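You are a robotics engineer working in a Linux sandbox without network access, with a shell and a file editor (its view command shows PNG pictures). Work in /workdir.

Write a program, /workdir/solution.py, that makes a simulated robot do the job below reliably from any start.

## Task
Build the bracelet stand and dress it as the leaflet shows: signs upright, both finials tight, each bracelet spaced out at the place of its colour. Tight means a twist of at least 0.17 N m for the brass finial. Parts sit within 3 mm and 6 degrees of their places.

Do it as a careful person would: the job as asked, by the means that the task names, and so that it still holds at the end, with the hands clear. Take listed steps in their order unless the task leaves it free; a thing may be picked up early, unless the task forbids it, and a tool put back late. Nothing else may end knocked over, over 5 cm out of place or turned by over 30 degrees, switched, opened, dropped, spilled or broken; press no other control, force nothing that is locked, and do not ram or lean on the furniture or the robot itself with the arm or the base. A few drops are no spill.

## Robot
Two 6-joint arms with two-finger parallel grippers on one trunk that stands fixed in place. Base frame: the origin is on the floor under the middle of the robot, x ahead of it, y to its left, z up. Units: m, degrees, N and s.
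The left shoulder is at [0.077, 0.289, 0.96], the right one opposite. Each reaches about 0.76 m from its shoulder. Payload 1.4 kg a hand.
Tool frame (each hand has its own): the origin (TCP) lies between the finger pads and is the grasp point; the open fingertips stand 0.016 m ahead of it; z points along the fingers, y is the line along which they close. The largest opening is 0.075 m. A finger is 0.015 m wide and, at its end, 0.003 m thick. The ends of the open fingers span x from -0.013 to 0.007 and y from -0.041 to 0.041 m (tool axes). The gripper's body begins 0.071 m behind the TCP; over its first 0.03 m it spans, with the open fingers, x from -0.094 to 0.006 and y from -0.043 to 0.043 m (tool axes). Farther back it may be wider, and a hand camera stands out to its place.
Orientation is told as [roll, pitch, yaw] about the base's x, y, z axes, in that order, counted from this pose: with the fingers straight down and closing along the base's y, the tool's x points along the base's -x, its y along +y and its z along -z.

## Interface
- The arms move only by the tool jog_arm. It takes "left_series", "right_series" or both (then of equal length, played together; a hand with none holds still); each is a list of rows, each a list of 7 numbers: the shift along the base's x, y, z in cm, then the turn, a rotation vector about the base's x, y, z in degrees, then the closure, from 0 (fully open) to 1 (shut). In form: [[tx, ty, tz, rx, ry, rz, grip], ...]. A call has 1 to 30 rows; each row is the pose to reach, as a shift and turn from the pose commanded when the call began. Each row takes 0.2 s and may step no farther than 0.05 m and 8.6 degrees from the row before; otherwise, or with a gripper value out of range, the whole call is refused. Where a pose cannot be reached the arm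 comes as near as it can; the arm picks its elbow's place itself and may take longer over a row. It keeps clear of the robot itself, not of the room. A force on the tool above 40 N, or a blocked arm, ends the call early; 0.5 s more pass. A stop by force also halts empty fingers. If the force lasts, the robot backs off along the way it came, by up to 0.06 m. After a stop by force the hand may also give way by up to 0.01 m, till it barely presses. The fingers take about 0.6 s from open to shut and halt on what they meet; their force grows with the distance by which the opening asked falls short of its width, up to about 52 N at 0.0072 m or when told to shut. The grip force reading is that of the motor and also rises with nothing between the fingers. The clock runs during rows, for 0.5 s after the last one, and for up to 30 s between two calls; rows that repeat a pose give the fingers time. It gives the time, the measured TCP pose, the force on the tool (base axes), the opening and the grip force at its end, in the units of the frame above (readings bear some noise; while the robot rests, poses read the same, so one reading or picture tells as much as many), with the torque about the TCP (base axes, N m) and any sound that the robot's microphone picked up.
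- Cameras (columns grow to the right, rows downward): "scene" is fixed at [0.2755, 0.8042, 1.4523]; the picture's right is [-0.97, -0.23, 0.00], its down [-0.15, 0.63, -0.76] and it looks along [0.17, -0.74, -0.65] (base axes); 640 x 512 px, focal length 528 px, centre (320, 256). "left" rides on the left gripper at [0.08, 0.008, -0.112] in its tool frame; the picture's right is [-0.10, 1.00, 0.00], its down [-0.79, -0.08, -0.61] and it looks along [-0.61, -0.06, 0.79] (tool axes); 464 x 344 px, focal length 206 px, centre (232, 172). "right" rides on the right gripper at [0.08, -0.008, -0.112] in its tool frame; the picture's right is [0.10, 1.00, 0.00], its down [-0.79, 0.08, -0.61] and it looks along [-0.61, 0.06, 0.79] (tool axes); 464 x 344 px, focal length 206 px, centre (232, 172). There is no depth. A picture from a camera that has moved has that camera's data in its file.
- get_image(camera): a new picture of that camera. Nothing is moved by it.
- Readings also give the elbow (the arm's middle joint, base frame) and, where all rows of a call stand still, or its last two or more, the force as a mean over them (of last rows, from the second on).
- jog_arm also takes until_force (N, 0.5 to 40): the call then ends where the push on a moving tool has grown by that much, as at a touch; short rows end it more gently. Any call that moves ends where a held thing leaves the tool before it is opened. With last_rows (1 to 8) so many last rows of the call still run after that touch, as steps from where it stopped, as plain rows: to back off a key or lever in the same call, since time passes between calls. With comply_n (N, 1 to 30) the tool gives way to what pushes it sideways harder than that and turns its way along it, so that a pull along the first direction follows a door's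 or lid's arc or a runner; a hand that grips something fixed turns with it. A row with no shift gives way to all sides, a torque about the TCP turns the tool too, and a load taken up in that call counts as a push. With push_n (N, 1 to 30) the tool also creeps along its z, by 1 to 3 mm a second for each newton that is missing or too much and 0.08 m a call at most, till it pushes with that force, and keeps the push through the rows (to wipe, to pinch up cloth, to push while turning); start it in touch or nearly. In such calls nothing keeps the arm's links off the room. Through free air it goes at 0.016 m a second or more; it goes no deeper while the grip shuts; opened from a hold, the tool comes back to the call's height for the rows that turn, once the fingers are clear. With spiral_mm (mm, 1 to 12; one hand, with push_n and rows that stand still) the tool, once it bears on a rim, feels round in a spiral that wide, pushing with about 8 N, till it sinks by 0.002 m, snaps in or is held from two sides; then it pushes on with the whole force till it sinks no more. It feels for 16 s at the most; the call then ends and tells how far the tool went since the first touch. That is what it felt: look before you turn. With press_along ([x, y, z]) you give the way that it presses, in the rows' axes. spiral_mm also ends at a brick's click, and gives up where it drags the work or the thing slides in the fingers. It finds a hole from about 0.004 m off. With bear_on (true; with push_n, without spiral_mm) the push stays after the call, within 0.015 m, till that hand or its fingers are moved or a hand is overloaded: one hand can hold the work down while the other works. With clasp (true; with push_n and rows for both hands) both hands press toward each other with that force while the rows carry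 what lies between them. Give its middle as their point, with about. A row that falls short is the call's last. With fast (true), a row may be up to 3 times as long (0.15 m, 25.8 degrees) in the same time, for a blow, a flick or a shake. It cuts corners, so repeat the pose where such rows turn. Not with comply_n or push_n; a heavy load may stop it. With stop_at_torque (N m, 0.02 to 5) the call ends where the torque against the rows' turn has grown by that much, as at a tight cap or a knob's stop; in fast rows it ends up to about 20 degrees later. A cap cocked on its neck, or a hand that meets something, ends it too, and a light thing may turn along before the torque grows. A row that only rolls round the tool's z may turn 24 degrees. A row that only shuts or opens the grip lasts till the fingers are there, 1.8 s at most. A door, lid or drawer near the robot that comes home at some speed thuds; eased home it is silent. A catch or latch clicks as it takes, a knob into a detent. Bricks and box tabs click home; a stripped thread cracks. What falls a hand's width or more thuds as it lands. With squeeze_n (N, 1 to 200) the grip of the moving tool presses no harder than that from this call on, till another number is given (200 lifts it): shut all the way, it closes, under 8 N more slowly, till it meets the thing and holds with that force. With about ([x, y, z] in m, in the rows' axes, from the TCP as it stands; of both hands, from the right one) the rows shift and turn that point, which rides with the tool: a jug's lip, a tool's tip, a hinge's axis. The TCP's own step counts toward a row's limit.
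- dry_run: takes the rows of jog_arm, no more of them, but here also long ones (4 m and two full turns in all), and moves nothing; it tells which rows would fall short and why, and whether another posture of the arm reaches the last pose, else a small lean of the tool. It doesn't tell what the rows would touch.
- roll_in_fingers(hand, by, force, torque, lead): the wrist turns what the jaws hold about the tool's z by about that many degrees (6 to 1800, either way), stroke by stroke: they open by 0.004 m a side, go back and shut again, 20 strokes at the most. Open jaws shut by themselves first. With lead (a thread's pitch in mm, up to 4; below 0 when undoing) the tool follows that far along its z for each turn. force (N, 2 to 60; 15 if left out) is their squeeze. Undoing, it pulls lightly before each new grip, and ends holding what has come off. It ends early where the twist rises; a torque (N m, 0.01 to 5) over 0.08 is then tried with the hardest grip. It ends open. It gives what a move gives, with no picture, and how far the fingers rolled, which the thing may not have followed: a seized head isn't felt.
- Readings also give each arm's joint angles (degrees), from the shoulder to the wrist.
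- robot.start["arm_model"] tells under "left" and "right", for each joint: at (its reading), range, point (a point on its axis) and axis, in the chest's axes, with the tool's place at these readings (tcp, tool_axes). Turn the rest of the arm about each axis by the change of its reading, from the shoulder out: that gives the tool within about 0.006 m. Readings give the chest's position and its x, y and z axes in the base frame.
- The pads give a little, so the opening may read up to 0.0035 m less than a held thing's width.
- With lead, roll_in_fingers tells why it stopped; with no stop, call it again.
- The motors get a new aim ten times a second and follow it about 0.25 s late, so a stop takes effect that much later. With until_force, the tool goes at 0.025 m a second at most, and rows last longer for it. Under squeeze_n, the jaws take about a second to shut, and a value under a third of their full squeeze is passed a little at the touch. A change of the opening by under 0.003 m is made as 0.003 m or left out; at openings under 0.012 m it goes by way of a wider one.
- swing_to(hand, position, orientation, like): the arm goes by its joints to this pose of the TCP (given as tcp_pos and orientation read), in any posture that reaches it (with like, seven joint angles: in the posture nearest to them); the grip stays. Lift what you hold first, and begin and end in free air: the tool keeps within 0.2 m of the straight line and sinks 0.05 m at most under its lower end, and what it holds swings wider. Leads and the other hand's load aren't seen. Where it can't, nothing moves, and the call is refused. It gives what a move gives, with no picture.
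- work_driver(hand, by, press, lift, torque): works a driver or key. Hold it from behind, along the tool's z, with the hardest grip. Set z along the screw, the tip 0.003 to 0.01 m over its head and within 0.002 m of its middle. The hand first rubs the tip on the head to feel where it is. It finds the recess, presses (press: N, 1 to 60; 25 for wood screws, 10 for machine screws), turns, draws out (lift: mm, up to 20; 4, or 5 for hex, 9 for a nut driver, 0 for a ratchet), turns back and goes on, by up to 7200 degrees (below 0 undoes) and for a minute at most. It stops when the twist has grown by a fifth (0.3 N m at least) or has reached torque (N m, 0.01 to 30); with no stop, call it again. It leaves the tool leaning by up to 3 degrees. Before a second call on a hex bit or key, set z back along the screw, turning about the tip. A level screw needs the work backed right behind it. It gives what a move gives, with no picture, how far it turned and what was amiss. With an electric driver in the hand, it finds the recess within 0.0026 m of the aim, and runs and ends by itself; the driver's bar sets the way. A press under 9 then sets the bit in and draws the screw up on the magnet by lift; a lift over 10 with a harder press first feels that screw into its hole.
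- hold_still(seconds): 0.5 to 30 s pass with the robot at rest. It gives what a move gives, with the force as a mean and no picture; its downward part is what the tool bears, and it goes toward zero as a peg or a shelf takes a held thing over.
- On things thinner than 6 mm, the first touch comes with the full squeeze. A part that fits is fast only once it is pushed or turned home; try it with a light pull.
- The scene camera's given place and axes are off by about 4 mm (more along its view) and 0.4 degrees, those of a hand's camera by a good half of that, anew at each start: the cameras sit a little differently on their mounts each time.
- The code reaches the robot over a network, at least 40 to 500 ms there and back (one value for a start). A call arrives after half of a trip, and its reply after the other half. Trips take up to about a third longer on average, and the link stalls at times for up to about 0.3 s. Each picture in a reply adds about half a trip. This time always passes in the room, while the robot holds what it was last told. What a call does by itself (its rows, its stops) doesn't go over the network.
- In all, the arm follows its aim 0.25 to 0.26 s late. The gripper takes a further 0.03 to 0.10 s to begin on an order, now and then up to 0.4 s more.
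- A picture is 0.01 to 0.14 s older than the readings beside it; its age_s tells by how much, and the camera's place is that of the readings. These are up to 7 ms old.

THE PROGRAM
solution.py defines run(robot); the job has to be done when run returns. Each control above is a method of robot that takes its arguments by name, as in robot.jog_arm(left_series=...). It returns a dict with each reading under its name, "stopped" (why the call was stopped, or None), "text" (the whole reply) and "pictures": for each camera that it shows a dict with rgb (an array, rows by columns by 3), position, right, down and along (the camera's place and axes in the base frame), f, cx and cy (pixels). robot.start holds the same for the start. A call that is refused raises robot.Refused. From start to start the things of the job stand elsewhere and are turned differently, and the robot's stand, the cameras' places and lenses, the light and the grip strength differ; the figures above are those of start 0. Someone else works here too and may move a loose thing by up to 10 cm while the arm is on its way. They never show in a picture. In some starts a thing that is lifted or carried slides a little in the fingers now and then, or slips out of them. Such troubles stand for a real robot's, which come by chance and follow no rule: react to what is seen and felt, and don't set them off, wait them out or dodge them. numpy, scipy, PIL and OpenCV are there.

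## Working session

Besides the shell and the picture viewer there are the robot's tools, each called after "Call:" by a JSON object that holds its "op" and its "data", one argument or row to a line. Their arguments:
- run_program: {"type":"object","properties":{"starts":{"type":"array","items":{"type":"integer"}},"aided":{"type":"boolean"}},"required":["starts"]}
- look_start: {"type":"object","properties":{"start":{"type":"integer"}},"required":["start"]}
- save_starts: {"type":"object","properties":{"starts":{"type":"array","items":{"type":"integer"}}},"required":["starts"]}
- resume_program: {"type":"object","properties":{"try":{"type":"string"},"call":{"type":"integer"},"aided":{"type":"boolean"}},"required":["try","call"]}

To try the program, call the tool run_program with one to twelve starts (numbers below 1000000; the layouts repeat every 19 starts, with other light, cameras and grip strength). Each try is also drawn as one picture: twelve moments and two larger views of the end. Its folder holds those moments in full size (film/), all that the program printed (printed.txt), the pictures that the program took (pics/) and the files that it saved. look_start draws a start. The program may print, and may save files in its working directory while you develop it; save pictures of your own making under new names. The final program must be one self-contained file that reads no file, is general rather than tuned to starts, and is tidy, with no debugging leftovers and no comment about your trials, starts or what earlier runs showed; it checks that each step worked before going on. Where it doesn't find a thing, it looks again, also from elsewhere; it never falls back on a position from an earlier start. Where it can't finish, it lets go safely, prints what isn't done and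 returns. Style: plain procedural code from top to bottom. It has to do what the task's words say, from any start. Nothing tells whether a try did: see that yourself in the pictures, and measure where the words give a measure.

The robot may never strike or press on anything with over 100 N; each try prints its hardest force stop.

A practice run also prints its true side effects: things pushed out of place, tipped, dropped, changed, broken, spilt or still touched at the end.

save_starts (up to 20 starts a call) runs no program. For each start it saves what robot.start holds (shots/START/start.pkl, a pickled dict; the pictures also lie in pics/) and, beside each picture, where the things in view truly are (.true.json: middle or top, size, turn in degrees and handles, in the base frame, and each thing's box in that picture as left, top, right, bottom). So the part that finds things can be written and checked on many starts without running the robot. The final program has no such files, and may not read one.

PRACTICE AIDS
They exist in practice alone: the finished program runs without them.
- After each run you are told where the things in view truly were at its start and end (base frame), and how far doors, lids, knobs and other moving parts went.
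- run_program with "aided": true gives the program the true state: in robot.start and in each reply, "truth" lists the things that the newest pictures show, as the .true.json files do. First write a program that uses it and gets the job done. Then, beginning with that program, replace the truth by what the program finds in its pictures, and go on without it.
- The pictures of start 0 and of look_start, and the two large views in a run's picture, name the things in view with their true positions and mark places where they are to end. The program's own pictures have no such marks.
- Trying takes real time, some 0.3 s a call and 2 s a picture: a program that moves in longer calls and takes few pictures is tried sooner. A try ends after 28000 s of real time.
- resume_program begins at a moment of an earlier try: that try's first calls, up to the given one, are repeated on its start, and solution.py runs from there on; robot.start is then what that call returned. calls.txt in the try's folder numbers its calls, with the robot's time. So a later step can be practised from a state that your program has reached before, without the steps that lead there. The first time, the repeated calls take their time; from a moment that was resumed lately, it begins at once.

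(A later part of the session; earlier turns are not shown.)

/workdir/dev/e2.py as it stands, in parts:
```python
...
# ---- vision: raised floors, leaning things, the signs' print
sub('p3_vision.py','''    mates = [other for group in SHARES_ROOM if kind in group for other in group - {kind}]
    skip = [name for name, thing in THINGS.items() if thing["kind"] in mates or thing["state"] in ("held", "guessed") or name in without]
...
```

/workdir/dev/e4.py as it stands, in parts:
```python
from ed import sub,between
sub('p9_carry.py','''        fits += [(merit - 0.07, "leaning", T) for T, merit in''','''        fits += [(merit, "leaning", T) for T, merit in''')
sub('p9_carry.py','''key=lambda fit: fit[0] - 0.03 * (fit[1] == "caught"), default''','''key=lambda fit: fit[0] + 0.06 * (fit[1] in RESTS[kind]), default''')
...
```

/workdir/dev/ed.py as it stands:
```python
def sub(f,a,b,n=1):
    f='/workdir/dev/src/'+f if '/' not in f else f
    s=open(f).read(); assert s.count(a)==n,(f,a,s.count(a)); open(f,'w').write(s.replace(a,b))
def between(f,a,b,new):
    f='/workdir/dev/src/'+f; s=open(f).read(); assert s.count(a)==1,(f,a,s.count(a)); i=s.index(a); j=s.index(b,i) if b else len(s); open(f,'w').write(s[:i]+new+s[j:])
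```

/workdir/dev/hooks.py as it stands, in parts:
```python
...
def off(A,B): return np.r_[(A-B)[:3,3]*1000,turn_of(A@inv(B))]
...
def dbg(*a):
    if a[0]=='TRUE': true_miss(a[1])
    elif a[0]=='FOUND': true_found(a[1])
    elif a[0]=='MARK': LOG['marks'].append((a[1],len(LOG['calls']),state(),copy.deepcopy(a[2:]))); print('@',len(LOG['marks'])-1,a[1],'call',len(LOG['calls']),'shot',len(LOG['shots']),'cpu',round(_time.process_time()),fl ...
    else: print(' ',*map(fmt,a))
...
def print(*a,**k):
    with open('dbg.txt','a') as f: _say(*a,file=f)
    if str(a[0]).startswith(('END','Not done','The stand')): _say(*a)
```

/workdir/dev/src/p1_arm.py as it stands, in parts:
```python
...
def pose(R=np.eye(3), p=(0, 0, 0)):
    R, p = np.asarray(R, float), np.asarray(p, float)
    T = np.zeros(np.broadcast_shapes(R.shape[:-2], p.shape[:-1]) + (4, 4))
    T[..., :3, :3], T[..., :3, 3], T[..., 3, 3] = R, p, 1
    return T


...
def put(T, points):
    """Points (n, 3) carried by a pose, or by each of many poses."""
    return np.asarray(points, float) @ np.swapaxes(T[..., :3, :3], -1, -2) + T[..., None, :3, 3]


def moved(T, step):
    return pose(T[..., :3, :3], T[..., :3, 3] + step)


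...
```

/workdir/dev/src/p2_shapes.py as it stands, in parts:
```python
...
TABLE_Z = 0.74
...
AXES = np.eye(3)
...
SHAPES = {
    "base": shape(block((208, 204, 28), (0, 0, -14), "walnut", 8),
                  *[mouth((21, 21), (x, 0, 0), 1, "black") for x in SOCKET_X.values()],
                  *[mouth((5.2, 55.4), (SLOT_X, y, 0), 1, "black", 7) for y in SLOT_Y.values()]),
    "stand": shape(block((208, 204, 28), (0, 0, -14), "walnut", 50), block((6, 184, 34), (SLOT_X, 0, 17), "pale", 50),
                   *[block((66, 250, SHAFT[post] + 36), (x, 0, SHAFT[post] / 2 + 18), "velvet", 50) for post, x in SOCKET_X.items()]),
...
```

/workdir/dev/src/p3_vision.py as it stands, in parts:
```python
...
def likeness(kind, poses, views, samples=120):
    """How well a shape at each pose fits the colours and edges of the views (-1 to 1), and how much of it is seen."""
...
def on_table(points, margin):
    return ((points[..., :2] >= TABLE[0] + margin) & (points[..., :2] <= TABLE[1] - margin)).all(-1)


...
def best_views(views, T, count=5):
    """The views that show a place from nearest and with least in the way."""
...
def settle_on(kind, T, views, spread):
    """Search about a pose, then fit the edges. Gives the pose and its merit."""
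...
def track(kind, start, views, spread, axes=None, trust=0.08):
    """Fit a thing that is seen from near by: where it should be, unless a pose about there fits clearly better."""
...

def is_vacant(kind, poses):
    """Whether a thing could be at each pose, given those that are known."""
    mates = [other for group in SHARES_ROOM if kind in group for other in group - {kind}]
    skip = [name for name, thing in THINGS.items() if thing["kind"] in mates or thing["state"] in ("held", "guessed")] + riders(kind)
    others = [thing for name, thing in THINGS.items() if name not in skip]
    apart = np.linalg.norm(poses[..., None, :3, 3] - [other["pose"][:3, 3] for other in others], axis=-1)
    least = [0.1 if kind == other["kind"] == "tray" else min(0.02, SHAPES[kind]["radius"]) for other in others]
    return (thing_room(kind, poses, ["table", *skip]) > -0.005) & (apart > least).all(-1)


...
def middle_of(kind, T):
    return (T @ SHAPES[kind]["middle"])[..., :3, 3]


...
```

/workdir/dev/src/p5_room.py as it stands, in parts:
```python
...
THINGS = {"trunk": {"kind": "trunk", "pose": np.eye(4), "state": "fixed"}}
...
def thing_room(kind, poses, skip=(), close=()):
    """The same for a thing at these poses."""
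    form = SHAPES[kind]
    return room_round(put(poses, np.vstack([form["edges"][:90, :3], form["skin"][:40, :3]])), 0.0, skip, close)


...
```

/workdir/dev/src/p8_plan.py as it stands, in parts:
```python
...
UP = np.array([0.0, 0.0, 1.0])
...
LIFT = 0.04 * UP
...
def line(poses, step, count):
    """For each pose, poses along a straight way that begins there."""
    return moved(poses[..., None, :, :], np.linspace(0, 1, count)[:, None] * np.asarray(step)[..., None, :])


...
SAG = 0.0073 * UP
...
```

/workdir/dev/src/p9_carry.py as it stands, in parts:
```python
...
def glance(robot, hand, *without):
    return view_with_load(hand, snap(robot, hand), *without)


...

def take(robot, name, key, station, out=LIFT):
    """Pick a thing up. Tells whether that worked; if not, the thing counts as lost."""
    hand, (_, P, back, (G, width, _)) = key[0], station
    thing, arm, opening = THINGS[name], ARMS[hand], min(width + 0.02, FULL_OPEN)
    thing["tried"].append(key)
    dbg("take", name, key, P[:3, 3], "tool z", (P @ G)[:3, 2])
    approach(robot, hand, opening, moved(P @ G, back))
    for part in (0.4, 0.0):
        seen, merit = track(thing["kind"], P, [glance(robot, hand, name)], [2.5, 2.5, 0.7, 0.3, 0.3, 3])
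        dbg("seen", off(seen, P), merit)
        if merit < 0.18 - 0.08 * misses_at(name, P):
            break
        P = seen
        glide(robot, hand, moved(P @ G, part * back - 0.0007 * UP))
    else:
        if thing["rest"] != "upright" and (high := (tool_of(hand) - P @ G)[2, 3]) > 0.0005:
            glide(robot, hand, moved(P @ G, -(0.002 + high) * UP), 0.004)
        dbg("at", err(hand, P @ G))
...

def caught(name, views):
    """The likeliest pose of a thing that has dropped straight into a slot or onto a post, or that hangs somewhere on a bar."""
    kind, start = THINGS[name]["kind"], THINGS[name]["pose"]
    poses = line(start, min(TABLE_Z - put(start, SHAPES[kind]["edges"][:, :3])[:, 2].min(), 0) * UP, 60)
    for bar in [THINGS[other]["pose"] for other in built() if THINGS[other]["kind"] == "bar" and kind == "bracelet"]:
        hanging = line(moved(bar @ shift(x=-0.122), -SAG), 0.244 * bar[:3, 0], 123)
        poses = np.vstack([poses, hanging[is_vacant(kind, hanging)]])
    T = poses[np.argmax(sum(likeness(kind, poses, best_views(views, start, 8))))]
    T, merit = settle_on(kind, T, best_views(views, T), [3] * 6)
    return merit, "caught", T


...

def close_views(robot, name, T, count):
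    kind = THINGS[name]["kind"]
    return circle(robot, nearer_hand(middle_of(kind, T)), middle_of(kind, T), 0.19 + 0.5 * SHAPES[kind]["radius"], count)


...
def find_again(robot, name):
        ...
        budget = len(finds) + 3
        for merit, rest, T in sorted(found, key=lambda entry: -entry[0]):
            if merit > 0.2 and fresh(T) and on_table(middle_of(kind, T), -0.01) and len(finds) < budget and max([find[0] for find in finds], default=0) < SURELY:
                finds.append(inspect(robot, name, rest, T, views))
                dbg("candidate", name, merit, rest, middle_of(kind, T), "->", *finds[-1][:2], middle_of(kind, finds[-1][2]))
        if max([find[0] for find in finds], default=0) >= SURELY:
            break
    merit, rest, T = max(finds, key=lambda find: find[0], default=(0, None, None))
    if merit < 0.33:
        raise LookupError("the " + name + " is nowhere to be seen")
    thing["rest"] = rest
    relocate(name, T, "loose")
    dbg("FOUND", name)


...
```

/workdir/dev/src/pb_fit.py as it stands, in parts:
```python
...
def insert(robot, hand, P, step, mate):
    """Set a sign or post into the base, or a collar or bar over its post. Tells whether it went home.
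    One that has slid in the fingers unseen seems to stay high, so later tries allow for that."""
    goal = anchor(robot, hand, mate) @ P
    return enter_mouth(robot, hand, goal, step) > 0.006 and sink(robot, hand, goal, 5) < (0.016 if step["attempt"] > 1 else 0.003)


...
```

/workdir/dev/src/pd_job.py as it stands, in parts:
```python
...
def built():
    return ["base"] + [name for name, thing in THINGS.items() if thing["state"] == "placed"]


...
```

```bash
cd /workdir/dev; python - <<'EOF'
import pickle,numpy as np
np.set_printoptions(precision=2,suppress=True,linewidth=200)
R=pickle.load(open('/tmp/rr0.pkl','rb'))+pickle.load(open('/tmp/rr1.pkl','rb'))
A=np.array([r[4:] for r in R]); col=np.array([r[3] for r in R])
P=[1,5,25,50,75,95,99]
print(len(A))
print('old |x|',np.percentile(abs(A[:,0]),P),'merit',np.percentile(A[:,1],P),'skew',np.percentile(abs(A[:,2]),P))
print('new |x|',np.percentile(abs(A[:,3]),P),'merit',np.percentile(A[:,4],P),'skew',np.percentile(abs(A[:,5]),P))
print('diff',np.percentile(abs(A[:,3]-A[:,0]),P))
for j,d in zip((6,8,10,12),(-22,22,-12,12)):
    ok=abs(A[:,j]-A[:,3])<2
    near=~ok&(abs(A[:,j]-d)<2)
    print(d,'converged',ok.mean(),'stay near wrong',near.mean(),'merit wrong',np.percentile(A[~ok,j+1],P) if (~ok).any() else '', 'merit stay',np.percentile(A[near,j+1],P) if near.any() else '')
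for c in sorted(set(col)): print(c,np.percentile(A[col==c,4],P), np.percentile(A[col==c,1],P))
for r in R:
    if r[8]<.33 or abs(r[7]-r[4])>1.5: print(r[:4],np.array(r[4:10]))
EOF
```

```text
488
old |x| [0.02 0.08 0.35 0.83 1.39 2.7  5.41] merit [0.27 0.33 0.45 0.5  0.55 0.63 0.68] skew [0.02 0.09 0.4  0.84 1.51 2.73 4.22]
new |x| [0.02 0.08 0.34 0.84 1.41 2.71 7.44] merit [0.36 0.43 0.49 0.53 0.57 0.66 0.71] skew [0.02 0.09 0.39 0.88 1.5  2.73 4.58]
diff [0.   0.   0.   0.   0.03 0.72 2.53]
-22 converged 0.0 stay near wrong 0.2930327868852459 merit wrong [0.06 0.1  0.2  0.26 0.31 0.4  0.52] merit stay [0.05 0.09 0.22 0.29 0.34 0.44 0.56]
22 converged 0.010245901639344262 stay near wrong 0.1680327868852459 merit wrong [0.08 0.15 0.23 0.28 0.33 0.4  0.49] merit stay [0.06 0.13 0.23 0.28 0.33 0.38 0.44]
-12 converged 0.805327868852459 stay near wrong 0.014344262295081968 merit wrong [0.24 0.33 0.4  0.44 0.48 0.54 0.57] merit stay [0.19 0.2  0.27 0.34 0.35 0.39 0.4 ]
12 converged 0.8155737704918032 stay near wrong 0.010245901639344262 merit wrong [0.06 0.23 0.38 0.44 0.47 0.52 0.54] merit stay [0.16 0.17 0.24 0.28 0.36 0.43 0.45]
blue [0.44 0.47 0.51 0.55 0.58 0.67 0.7 ] [0.41 0.46 0.5  0.54 0.57 0.66 0.69]
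green [0.4  0.43 0.49 0.55 0.58 0.65 0.72] [0.33 0.4  0.46 0.51 0.56 0.63 0.71]
orange [0.41 0.46 0.51 0.57 0.63 0.7  0.72] [0.37 0.4  0.47 0.52 0.57 0.63 0.67]
purple [0.36 0.41 0.49 0.53 0.56 0.64 0.68] [0.33 0.4  0.48 0.52 0.56 0.63 0.66]
red [0.42 0.45 0.48 0.51 0.54 0.59 0.64] [0.37 0.41 0.45 0.48 0.53 0.58 0.61]
teal [0.39 0.44 0.48 0.52 0.56 0.62 0.69] [0.37 0.4  0.46 0.51 0.54 0.61 0.67]
white [0.2  0.38 0.45 0.49 0.55 0.63 0.67] [0.21 0.25 0.31 0.37 0.43 0.5  0.51]
yellow [0.42 0.46 0.5  0.54 0.59 0.64 0.66] [0.41 0.45 0.49 0.54 0.58 0.63 0.65]
(57, 6, 119, 'purple') [-1.43  0.29 -2.17 -7.09  0.33  2.41]
(62, 58, 222, 'white') [ -2.08   0.17   2.16 -13.24   0.2    5.35]
(62, 58, 224, 'white') [-3.68  0.37  0.69 -8.51  0.2   0.09]
(62, 65, 261, 'green') [0.07 0.28 1.22 2.55 0.36 3.53]
(57, 16, 115, 'orange') [-1.03  0.38 -0.14  1.87  0.47 -0.02]
(57, 7, 105, 'orange') [-2.71  0.37  3.07 -0.3   0.44  1.41]
(58, 32, 293, 'green') [ 0.07  0.45 -1.45  2.5   0.48  0.24]
(61, 66, 245, 'purple') [ 1.5   0.46 -2.3  -0.36  0.46  0.96]
(62, 58, 223, 'white') [ -2.9    0.22   0.26 -11.     0.21   2.51]
```

```bash
cd /workdir/dev; cp -r src /tmp/src_bak14; cat > /tmp/e.py <<'EOF'
import sys; sys.path.insert(0,'/workdir/dev')
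from ed import *
# 1. hung bracelets
sub('p9_carry.py','''def take(robot, name, key, station, out=LIFT):''','''def form_of(thing):
    return "hung bracelet" if (thing["kind"], thing["state"]) == ("bracelet", "placed") else thing["kind"]


def take(robot, name, key, station, out=LIFT):''')
sub('p9_carry.py','''        seen, merit = track(thing["kind"], P, [glance(robot, hand, name)], [2.5, 2.5, 0.7, 0.3, 0.3, 3])
        dbg("seen", off(seen, P), merit)''','''        seen, merit = track(form_of(thing), P, [glance(robot, hand, name)], [2.5, 2.5, 0.7, 0.3, 0.3, 3])
        dbg("seen", off(seen, P), merit)''')
between('p9_carry.py','def caught(name, views):','def close_views(','''def hanging_poses():
    """The free poses in which a bracelet could hang on the bars that are fitted."""
    bars = np.reshape([THINGS[name]["pose"] for name in built() if THINGS[name]["kind"] == "bar"], (-1, 1, 4, 4))
    poses = moved(bars @ pose(p=np.outer(np.r_[-0.12:-0.028:0.0015, 0.029:0.121:0.0015], AXES[0])), -SAG).reshape(-1, 4, 4)
    return poses[is_vacant("bracelet", poses)] if len(poses) else poses


def caught(name, views):
    """The likeliest pose of a thing that has dropped straight into a slot or onto a post, or that hangs somewhere on a bar."""
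    kind, start = THINGS[name]["kind"], THINGS[name]["pose"]
    poses = line(start, min(TABLE_Z - put(start, SHAPES[kind]["edges"][:, :3])[:, 2].min(), 0) * UP, 60)
    if kind == "bracelet" and len(hanging := hanging_poses()):
        kind, poses = "hung bracelet", hanging
    T = poses[np.argmax(np.array([1, 2]) @ likeness(kind, poses, best_views(views, start, 8)))]
    T, merit = settle_on(kind, T, best_views(views, T), [3] * 6)
    return merit, "caught", T


def could_lie(name, rest, T):
    """Whether a thing could be at a pose: over the table, where nothing else is and, if it leans, touching something."""
    kind = THINGS[name]["kind"]
    borne = rest != "leaning" or thing_room(kind, T, [name]) < 0.006
    sunk = put(T, SHAPES[kind]["edges"][:, :3])[:, 2].min() < TABLE_Z - 0.005
    return on_table(middle_of(kind, T), -0.01) and borne and not sunk and is_vacant(kind, T, 0.03 if rest == "caught" else 0.005)


''')
sub('p3_vision.py','''def is_vacant(kind, poses):
    """Whether a thing could be at each pose, given those that are known."""''','''def is_vacant(kind, poses, overlap=0.005):
    """Whether a thing could be at each pose, given those that are known."""''')
sub('p3_vision.py','''["table", *skip]) > -0.005) & (apart''','''["table", *skip]) > -overlap) & (apart''')
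sub('p9_carry.py','if merit < 0.33:','if merit < 0.25:')
EOF
cat ed.py; grep -n "def thing_room" -A14 src/p5_room.py; grep -n "def room_round" -A22 src/p5_room.py
```

```text
def sub(f,a,b,n=1):
    f='/workdir/dev/src/'+f if '/' not in f else f
    s=open(f).read(); assert s.count(a)==n,(f,a,s.count(a)); open(f,'w').write(s.replace(a,b))
def between(f,a,b,new):
    f='/workdir/dev/src/'+f; s=open(f).read(); assert s.count(a)==1,(f,a,s.count(a)); i=s.index(a); j=s.index(b,i) if b else len(s); open(f,'w').write(s[:i]+new+s[j:])
52:def thing_room(kind, poses, skip=(), close=()):
53-    """The same for a thing at these poses."""
54-    form = SHAPES[kind]
55-    return room_round(put(poses, np.vstack([form["edges"][:90, :3], form["skin"][:40, :3]])), 0.0, skip, close)
56-
57-
58-def load_room(hand, q):
59-    """The room round an arm as it now grips, with what it holds."""
60-    arm = ARMS[hand]
61-    room = arm_room(hand, q, max(arm["width"], FULL_OPEN * (1 - arm["grip"])))
62-    return np.minimum(room, thing_room(THINGS[arm["held"]]["kind"], true_tool(hand, q) @ arm["hold"])) if arm["held"] else room
63-
64-
65-def strain(q):
66-    """How awkward a posture is; infinite if it is out of range."""
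26:def room_round(points, radii, skip=(), close=()):
27-    """The least distance from each set of points (..., n, 3) to the table and the things, up to 0.04 m.
28-    The things named as close are meant to be come near, so their distance counts for more."""
29-    flat, radii = points.reshape(-1, 3), np.broadcast_to(radii, points.shape[:-1]).ravel()
30-    room = np.full(len(flat), 0.04)
31-    if "table" not in skip:
32-        room = np.minimum(room, (flat[:, 2] - radii - TABLE_Z) * (8 if "table" in close else 1))
33-    for name, thing in THINGS.items():
34-        if name not in skip and thing["state"] != "held":
35-            frames, halves, middles = SHAPES[thing["kind"]]["solids"]
36-            near = np.linalg.norm(flat - thing["pose"][:3, 3], axis=1) - radii < SHAPES[thing["kind"]]["radius"] + 0.04
37-            if near.any():
38-                apart = distance_to((thing["pose"] @ frames, halves, middles), flat[near]) - radii[near]
39-                room[near] = np.minimum(room[near], apart * (8 if name in close else 1))
40-    return room.reshape(points.shape[:-1]).min(-1, initial=0.04)
41-
42-
43-def arm_room(hand, q, width, skip=(), close=()):
44-    """The same for an arm, which also has to keep off both shoulders and the robot's guard round its trunk."""
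45-    centres, radii, reckoned = arm_balls(hand, q, width)
46-    guard = distance_to(SHAPES["guard"]["solids"], reckoned.reshape(-1, 3)).reshape(reckoned.shape[:-1]) - radii[:-7] - 0.008
47-    other = np.linalg.norm(centres - shoulder(OTHER[hand]), axis=-1) - radii - 0.11
48-    own = np.linalg.norm(centres[..., :-5, :] - shoulder(hand), axis=-1) - radii[:-5] - 0.075
```

```bash
cd /workdir/dev; cat src/p6_move.py src/p7_look.py
```

```text
# ---------------------------------------------------------------- moving the arms

STIFFNESS = np.array([80, 80, 80, 10, 10, 10.0])
TOOL_FLIP = np.diag([-1.0, 1, -1])


def mishaps(robot):
    """The errors after which a step is tried again; a LookupError ends the job."""
    return RuntimeError, ValueError, robot.Refused


def note(reply):
    """Keep both arms' readings, and the way in which each joint last moved."""
    for hand, arm in ARMS.items():
        R = Rotation.from_euler("xyz", reply[hand + "_orientation"], degrees=True).as_matrix() @ TOOL_FLIP
        q = inverse(hand, pose(R, reply[hand + "_tcp_pos"]))
        step = q - arm.get("q", q)
        arm["way"] = np.where(np.abs(step) > 0.15, np.sign(step), arm.get("way", 0.0))
        arm["q"], arm["width"], arm["twist"] = q, reply[hand + "_width"], reply[hand + "_torque"][2]


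def tool_of(hand):
    return true_tool(hand, ARMS[hand]["q"], ARMS[hand]["way"])


def swing(robot, hand, q):
    """Send the arm to a posture near by, which also makes its aim known again."""
    T, now = forward(hand, q), ARMS[hand]["q"]
    angles = Rotation.from_matrix(T[:3, :3] @ TOOL_FLIP).as_euler("xyz", degrees=True)
    note(robot.swing_to(hand=hand, position=T[:3, 3].tolist(), orientation=angles.tolist(), like=np.insert(now, 2, 0).tolist()))
    ARMS[hand]["aim"] = np.array(q)


def play(robot, hand, aims, **options):
    """Give the motors these aims one after another, with rows in between where a step is too long."""
    arm, rows = ARMS[hand], []
    aims = np.clip(aims, JOINT_RANGE[:, 0] + 0.3 + LEAST_BEND, JOINT_RANGE[:, 1] - 0.3)
    for a, b in zip(np.vstack([arm["aim"], aims]), aims):
        length, angle = gap(forward(hand, a), forward(hand, b))
        rows += list(np.linspace(a, b, int(max(length / 0.04, angle / 7, np.abs(b - a).max() / 8)) + 2)[1:])
    for part in np.array_split(rows, (len(rows) + 29) // 30):
        start, tools = forward(hand, arm["aim"]), forward(hand, part)
        series = np.c_[100 * (tools[:, :3, 3] - start[:3, 3]), turn_of(tools @ inv(start)), np.full(len(part), arm["grip"])]
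        reply = robot.jog_arm(**{hand + "_series": series.tolist()}, **options)
        note(reply)
        arm["aim"] = part[-1]
        if trouble := reply["stopped"] or [reply[key] for key in reply if "out of reach" in key]:
            swing(robot, hand, arm["q"])
            raise RuntimeError(f"the {hand} arm was stopped: {trouble}")
    return reply


def lead(hand, q, way):
    """How far beyond a posture the aim has to lie for joints that move this way to get there against friction."""
    torque = weight_torque(hand, q)
    band = [0.55, 0.38, 0.46, 0.78, 0.84, 0.8] + np.abs(torque) * [0, 0.13, 0.11, 0.29, 0.6, 0]
    return way * band + [0, -0.2, 0.18, 0, 0, 0] + torque * [0, 0.003, 0.08, 0, 0.9, 0]


def bearing(hand, q, wrench, point):
    """How far beyond a posture the aim has to lie for the arm to bear with this force and torque on a point in the room."""
    force, lever = wrench[:3], point - true_tool(hand, q)[:3, 3]
    return np.degrees(jacobian(hand, q).T @ np.r_[force, wrench[3:] + np.cross(lever, force)] / STIFFNESS)


def follow(robot, hand, postures, extra=0.0):
    """Lead the joints through these postures, one a row, and let them rest at the last."""
    path, way, ways = np.vstack([ARMS[hand]["q"], postures]), np.zeros(6), []
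    for k in range(1, len(path)):
        ahead = path[min(k + 1, len(path) - 1)] - path[k - 1]
        way = np.where(np.abs(ahead) > 0.06, np.sign(ahead), way)
        ways.append(way)
    aims = path[1:] + lead(hand, path[1:], np.array(ways)) + extra
    return play(robot, hand, np.vstack([aims, aims[-1], aims[-1], aims[-1] - lead(hand, path[-1], way) + lead(hand, path[-1], 0)]))


def eased(length, angle, pace):
    """Fractions of a way, one a row, that start and end gently."""
    t = np.linspace(0, 1, int(max(length / pace, angle / (180 * pace))) + 4)[1:]
    return 6 * t ** 2 - 8 * t ** 3 + 3 * t ** 4


def glide(robot, hand, goal, pace=0.012):
    """Move the tool in a straight line to a pose."""
    start = tool_of(hand)
    way = np.sign(joints_for(hand, goal) - ARMS[hand]["q"])
    postures = joints_for(hand, blend(start, goal, eased(*gap(start, goal), pace)), way)
    if not np.isfinite(postures).all():
        raise RuntimeError(f"out of the {hand} arm's reach")
    follow(robot, hand, postures)


def travel(robot, hand, goal):
    """Move the arm to a posture by a free way; the narrower the way, the slower."""
    start = ARMS[hand]["q"]
    if np.abs(start + lead(hand, start, 0) - ARMS[hand]["aim"]).max() > 3:
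        swing(robot, hand, start)
    for wanted in (0.025, 0.012, 0.005):
        if corners := route(hand, start, goal, wanted):
            legs = [a + eased(np.abs(b - a).max() / 180, 0, 0.007 + 0.6 * wanted)[:, None] * (b - a) for a, b in zip([start] + corners, corners)]
            return follow(robot, hand, np.vstack(legs))
    raise RuntimeError(f"no free way for the {hand} arm")


def grip(robot, hand, opening, squeeze=200):
    """Set the fingers to an opening; at 0 they close on what is between them."""
    ARMS[hand]["grip"] = float(np.clip(1 - opening / FULL_OPEN, 0, 1))
    play(robot, hand, [ARMS[hand]["aim"]] * 3, squeeze_n=squeeze)


def snap(robot, hand):
    """Take a picture with a hand's camera."""
    arm = ARMS[hand]
    picture = develop(robot.get_image(camera=hand)["pictures"][hand], hand, arm["mount"], arm["width"], arm["way"])
    if "cast" in arm:
        balance(picture, eye_of(picture), arm["cast"])
    return picture


# ---------------------------------------------------------------- looking round

# Tool poses of the left hand (mirrored for the right) from which the whole table is seen: x, y, z, heading, tilt, lean.
SURVEY = np.array([(0.25, 0.52, 1.0, 0, 2, 0), (0.25, 0.28, 1.0, 0, 2, 0), (0.25, 0.05, 1.0, 0, 4, 0), (0.42, 0.07, 1.03, 0, 22, 0),
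                   (0.42, 0.32, 1.03, 0, 15, 0), (0.42, 0.55, 1.03, 0, 20, 0), (0.56, 0.42, 1.04, -15, 38, 0),
                   (0.52, 0.2, 1.03, -75, 25, -20), (0.4, 0.2, 1.03, -90, 25, -10), (0.3, 0.15, 1.03, -50, 20, 0),
                   (0.36, 0.0, 1.03, 20, 25, 20), (0.3, 0.12, 1.06, 0, 35, 0), (0.45, 0.3, 1.03, 70, 10, 20)])
# For each kind that is searched for: the merit that a find needs, and the names of its things.
STOCK = {"leaflet": (0.1, ["leaflet"]), "bar": (0.4, ["bar 1", "bar 2"]), "tall post": (0.35, ["tall post"]),
         "red sign": (0.4, ["red sign"]), "tray": (0.3, ["tray 1", "tray 2"]), "collar": (0.45, ["collar 1", "collar 2"]),
         "finial": (0.5, ["finial 1", "finial 2"]), "bracelet": (0.42, [f"bracelet {k}" for k in range(8)])}
# Finds that aren't clear enough: their share of the needed merit, the kind, the way it lies and the pose.
LEADS = []
REST_POSE = (0.17, 0.52, 1.05, 55, 10, 0)
OUTLOOKS = np.array([downward(heading, tilt, lean) for heading in range(-135, 136, 15) for tilt in range(-15, 61, 15) for lean in (-25, 0, 25)])


def posture(hand, x, y, z, heading, tilt, lean):
    s = SIDE[hand]
    return inverse(hand, moved(downward(s * heading, tilt, s * lean), [x, s * y, z]))


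def make_way(robot, hand):
    """Send the other arm to its resting place."""
    rest = posture(OTHER[hand], *REST_POSE)
    if np.abs(ARMS[OTHER[hand]]["q"] - rest).max() > 5:
        travel(robot, OTHER[hand], rest)


def approach(robot, hand, opening, T):
    """Bring the empty hand to a pose with its fingers at an opening, which is set where nothing is in their way."""
    make_way(robot, hand)
    rooms = [arm_room(hand, ARMS[hand]["q"], width) for width in np.linspace(ARMS[hand]["width"], opening, 8)]
    if min(rooms) < min(0.012, rooms[0] - 0.002):
        make_way(robot, OTHER[hand])
    grip(robot, hand, opening)
    travel(robot, hand, joints_for(hand, T))


def covers(*without):
    return [(thing["kind"], thing["pose"]) for name, thing in THINGS.items()
            if name not in without and thing["state"] not in ("held", "guessed")]


def look_at(robot, hand, point, distance, earlier=(), without=(), across=(0, 0, 0)):
    """A view of a point from about that far, across a given axis and from another side than the earlier views;
    None if there is no such place."""
    camera = camera_on(hand)
    sight = put(camera, [[0, -0.35 * distance, 0.94 * distance]])
    tools = moved(OUTLOOKS, point - put(OUTLOOKS, sight)[:, 0])
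    q, eyes = joints_for(hand, tools), (tools @ camera)[:, :3, 3]
    sides = unit(eyes - point)
    cost = strain(q) + np.abs(q - ARMS[hand]["q"]).max(1) / 120 + 2 * (sides[:, 2] - 0.85) ** 2 + 12 * (sides @ across) ** 4
    for view in earlier:
        cost = cost + 3 * np.exp(-((sides - unit(view["eye"][:3, 3] - point)) ** 2).sum(1) / 0.25)
    unseen = [name for name, thing in THINGS.items() if name in without or thing["state"] == "guessed"]
    for k in np.argsort(cost)[:min(120, np.isfinite(cost).sum())]:
        line = np.linspace(eyes[k], point + 0.05 * sides[k], 20)
        if load_room(hand, q[k]) > 0.025 and room_round(line, 0.0, unseen) > 0.008:
            make_way(robot, hand)
            travel(robot, hand, q[k])
            picture = snap(robot, hand)
            return view_of(picture, eye_of(picture), covers(*without))
    return None


def circle(robot, hand, point, distance, count, without=()):
    """Views of a point from several sides."""
    views = []
    for _ in range(count):
        views += filter(None, [look_at(robot, hand, point, distance, views, without)])
    return views


def nearer_hand(point):
    return "left" if point[1] > 0 else "right"


def survey(robot, hand, aside):
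    """Picture the table from high up with one hand, that far aside from the usual poses, and learn its arm's errors.
    Gives the pictures and the base's pose."""
    make_way(robot, hand)
    grip(robot, hand, FULL_OPEN)
    pictures, postures = [], np.array([posture(hand, *place) for place in SURVEY + aside])
    postures = postures[np.isfinite(strain(postures))]
    for q in postures[::5]:
        travel(robot, hand, q)
        pictures.append(snap(robot, hand))
    fit_mount(hand, pictures)
    grip(robot, hand, 0.0)
    for q in postures[::-1]:
        travel(robot, hand, q)
        pictures.append(snap(robot, hand))
    base = rough_errors(hand, pictures)
    if base is not None:
        pictures += [view["picture"] for view in circle(robot, hand, base[:3, 3], 0.41, 4)]
        base = first_calibration(hand, pictures)
    if base is None:
        raise RuntimeError(f"the {hand} camera didn't show the base clearly")
    return pictures, base


def enter(name, kind, T, views, rest="upright", state="loose"):
    THINGS[name] = {"kind": kind, "pose": T, "rest": rest, "state": state, "tried": [], "missed": []}
    for view in views:
        cover(view, kind, T)


def missing(kind):
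    return [name for name in STOCK[kind][1] if name not in THINGS]


def accept(kind, found, views, extra=0.0):
    """Enter the clearest of these finds as things that were missing, and keep the doubtful ones as leads.
    Tells whether any was entered."""
    before, needed = missing(kind), STOCK[kind][0]
    for merit, rest, T in sorted(found, key=lambda entry: -entry[0]):
        if missing(kind) and merit > needed / 2 and is_vacant(kind, T):
            if merit >= needed + extra:
                enter(missing(kind)[0], kind, T, views, rest)
            else:
                LEADS.append((merit / needed, kind, rest, T))
    return missing(kind) != before


def polish(kind, first, views):
    """Search once more about a find, with more views and mostly along its length. Gives the better of the two finds."""
    size, (_, rest, T) = 1000 * np.ptp(SHAPES[kind]["edges"][:, :2], axis=0), first
    spread, near = np.r_[3 + size ** 2 / 2500, 0, 0, 0, min(500 / size.max(), 15)], best_views(views, T, 16)
    for part in (1, 1, 0.4, 0.15):
        poses = scatter(T, part * spread, 250, pose(rot([0, 0, yaw_of(T)]), T[:3, 3]))
        T = poses[np.argmax(sum(likeness(kind, poses, near, 60)))]
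    T, merit = settle_on(kind, T, best_views(views, T), [1.5, 1.5, 0.5, 0, 0, 1])
    return max(first, (merit, rest, T), key=lambda entry: entry[0] + sum(likeness(kind, entry[2][None], near))[0] / 2)


def gather(kind, views):
    if missing(kind):
        found = sorted(find(kind, views, ["upright"]), key=lambda entry: -entry[0])
        accept(kind, [polish(kind, entry, views) for entry in found[:2 * len(missing(kind)) + 1]], views)


def gather_bracelets(views):
    """Bracelets lie or stand on the table, or stand in the pockets of the trays."""
    if missing("bracelet"):
        accept("bracelet", find("bracelet", views, ["upright", "lying"], 12), views, 0.1)
    gather("tray", views)
    pockets = [THINGS[name]["pose"] @ shift(x=x / 1000, z=0.03) for name in STOCK["tray"][1] if name in THINGS for x in POCKET_X]
    while missing("bracelet") and pockets:
        found = try_poses("bracelet", "upright", np.array(pockets), np.zeros(len(pockets)), views, len(pockets))
        if not accept("bracelet", found, views):
            break


def gather_signs(views):
    """The red sign is the easiest to see; the others stand in the rack's other slots."""
    gather("red sign", views)
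    if "red sign" in THINGS and "rack" not in THINGS:
        red = THINGS["red sign"]["pose"]
        red = THINGS["red sign"]["pose"] = red @ spin(z=180 * (red[0, 0] < 0))
        slots = [red @ shift(x=0.04 * k) for k in range(-2, 3)]
        fits = {kind: [settle_on(kind, T, best_views(views, T), [1.5, 1.5, 0.5, 0, 0, 1]) for T in slots] for kind in ("cream sign", "black sign")}
        orders = [(i, j) for i in range(5) for j in range(5) if len({i, j, 2}) == 3 and np.ptp([i, j, 2]) == 2]
        i, j = max(orders, key=lambda order: fits["cream sign"][order[0]][1] + fits["black sign"][order[1]][1])
        enter("cream sign", "cream sign", fits["cream sign"][i][0], views)
        enter("black sign", "black sign", fits["black sign"][j][0], views)
        enter("rack", "rack", slots[(i + j + 2) // 3] @ shift(z=-0.022), views, state="fixed")


def gather_posts(views):
    """The tall post is the easier to see; the short one stands next to it in the holder."""
    gather("tall post", views)
    if "tall post" in THINGS and "holder" not in THINGS:
        tall = THINGS["tall post"]["pose"]
        poses = np.array([tall @ spin(z=yaw) @ shift(y=0.06) for yaw in range(0, 360, 3)])
        T = poses[np.argmax(sum(likeness("short post", poses, best_views(views, tall @ shift(z=0.06), 12))))]
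        THINGS["tall post"]["pose"] = T @ shift(y=-0.06)
        enter("short post", "short post", T, views)
        enter("holder", "holder", T @ shift(y=-0.03, z=0.009), views, state="fixed")


def gather_tall(views):
    gather("leaflet", views)
    gather_posts(views)
    gather("bar", views)
    if "leaflet" in THINGS and "holder" in THINGS:
        THINGS["unknown"]["kind"] = "low clutter"


def gather_all(views):
    gather_tall(views)
    gather_signs(views)
    gather_bracelets(views)
    gather("collar", views)
    gather("finial", views)
    for kind, rest in (("bracelet", "lying"), ("finial", "upright"), ("collar", "upright"), ("bracelet", "upright")):
        if missing(kind):
            spots = odd_spots(views)[:60 // len(yaws_for(kind, rest)) + 6]
            accept(kind, [entry for spot in spots for entry in search(kind, views, [rest], spot, 0.045)], views, 0.05)
    gather("tray", views)


def follow_up(robot, views, kinds, visited, leniency):
    """Look from near by at the best leads, and then at the places where something unknown lies."""
    leads = [(middle_of(kind, T), kind, rest) for _, kind, rest, T in sorted(LEADS, key=lambda lead: -lead[0])]
    for places in (leads, [(spot, None, None) for spot in odd_spots(views)]):
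        limit = len(visited) + 3
        for spot, kind, rest in places:
            fresh = all(np.linalg.norm(spot - other) > 0.03 for other in visited)
            if fresh and len(visited) < limit and any(map(missing, [kind] if kind else kinds)):
                visited.append(spot)
                near = circle(robot, nearer_hand(spot), spot, 0.24, 3) or circle(robot, nearer_hand(spot), spot, 0.4, 3)
                views += near
                dbg("follow", kind, rest, spot, len(near))
                if kind and near:
                    accept(kind, search(kind, views, [rest], spot, 0.03), views, -leniency)


def take_stock(robot, views, gatherer, kinds):
    """Gather things of these kinds from the views, and take more views as long as any is missing."""
    visited = []
    for leniency in (0, 0, 0, 0.06, 0.12):
        LEADS.clear()
        gatherer(views)
        if not any(map(missing, kinds)):
            return
        follow_up(robot, views, kinds, [] if leniency else visited, leniency)
    gatherer(views)
    if unseen := [name for kind in kinds for name in missing(kind)]:
        raise RuntimeError("not found: " + ", ".join(unseen))


def start_afresh(pictures, base):
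    """Forget all but the table and the base. Gives the pictures' views."""
    for name in list(THINGS)[1:]:
        del THINGS[name]
    THINGS["unknown"] = {"kind": "high clutter", "pose": shift(z=TABLE_Z), "state": "guessed"}
    views = [view_of(picture, eye_of(picture), covers()) for picture in pictures]
    if views:
        find_table(chart(views, (0.1, -0.8), (1.0, 0.8)))
        enter("base", "base", base, views)
    return views


def name_bracelets(views):
    """Give each bracelet the name of its colour."""
    rings = [THINGS.pop(name) for name in STOCK["bracelet"][1]]
    shares = [hues_of(ring["pose"], views) for ring in rings]
    for k, colour in zip(*linear_sum_assignment([list(share.values()) for share in shares], maximize=True)):
        THINGS[list(shares[k])[colour] + " bracelet"] = rings[k]


def agreed(base):
    if base is None:
        raise RuntimeError("the pictures don't agree on where the base is")
    return base


def look_round(robot, aside):
    """Learn the arms' errors and where everything is: first from high up, then from nearer."""
    start_afresh([], None)
    (left, seen_left), (right, seen_right) = survey(robot, "left", aside), survey(robot, "right", aside)
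    base = blend(seen_left, seen_right, [0.5])[0]
    for hand, seen in zip(SIDE, (seen_left, seen_right)):
        ARMS[hand]["errors"][1, :2] += 1000 * (base - seen)[:2, 3]
    base = agreed(calibrate(left + right, base, (("base", 7), ("base", 4))))
    views = start_afresh(left + right, base)
    take_stock(robot, views, gather_tall, ["leaflet", "bar", "tall post"])
    for hand in ("right", "left"):
        spots = [[TABLE[0, 0] + x, SIDE[hand] * y, TABLE_Z] for x, y in ((0.1, 0.2), (0.1, 0.33), (0.1, 0.46), (0.36, 0.45), (0.42, 0.27))]
        views += circle(robot, hand, base[:3, 3], 0.23, 6, ["base"]) + [look_at(robot, hand, np.array(spot), 0.27) for spot in spots]
    pictures = [view["picture"] for view in views if view]
    views = start_afresh(pictures, agreed(calibrate(pictures, base)))
    take_stock(robot, views, gather_all, STOCK)
    del THINGS["unknown"]
    name_bracelets(views)
    for thing in THINGS.values():
        if thing["kind"] in HANDLING:
            set_down(thing)


def get_bearings(robot):
    """Look round, and again from other places if that doesn't show everything."""
    for aside in np.array([[0, 0, 0, 0, 0, 0], [-0.015, -0.03, 0, -8, 2, 5], [-0.01, 0.03, 0.01, 8, 0, -5]]):
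        try:
            return look_round(robot, aside)
        except mishaps(robot) as trouble:
            print(trouble)
        for hand in SIDE:
            make_way(robot, hand)
    raise LookupError("the things on the table can't be made out")
```

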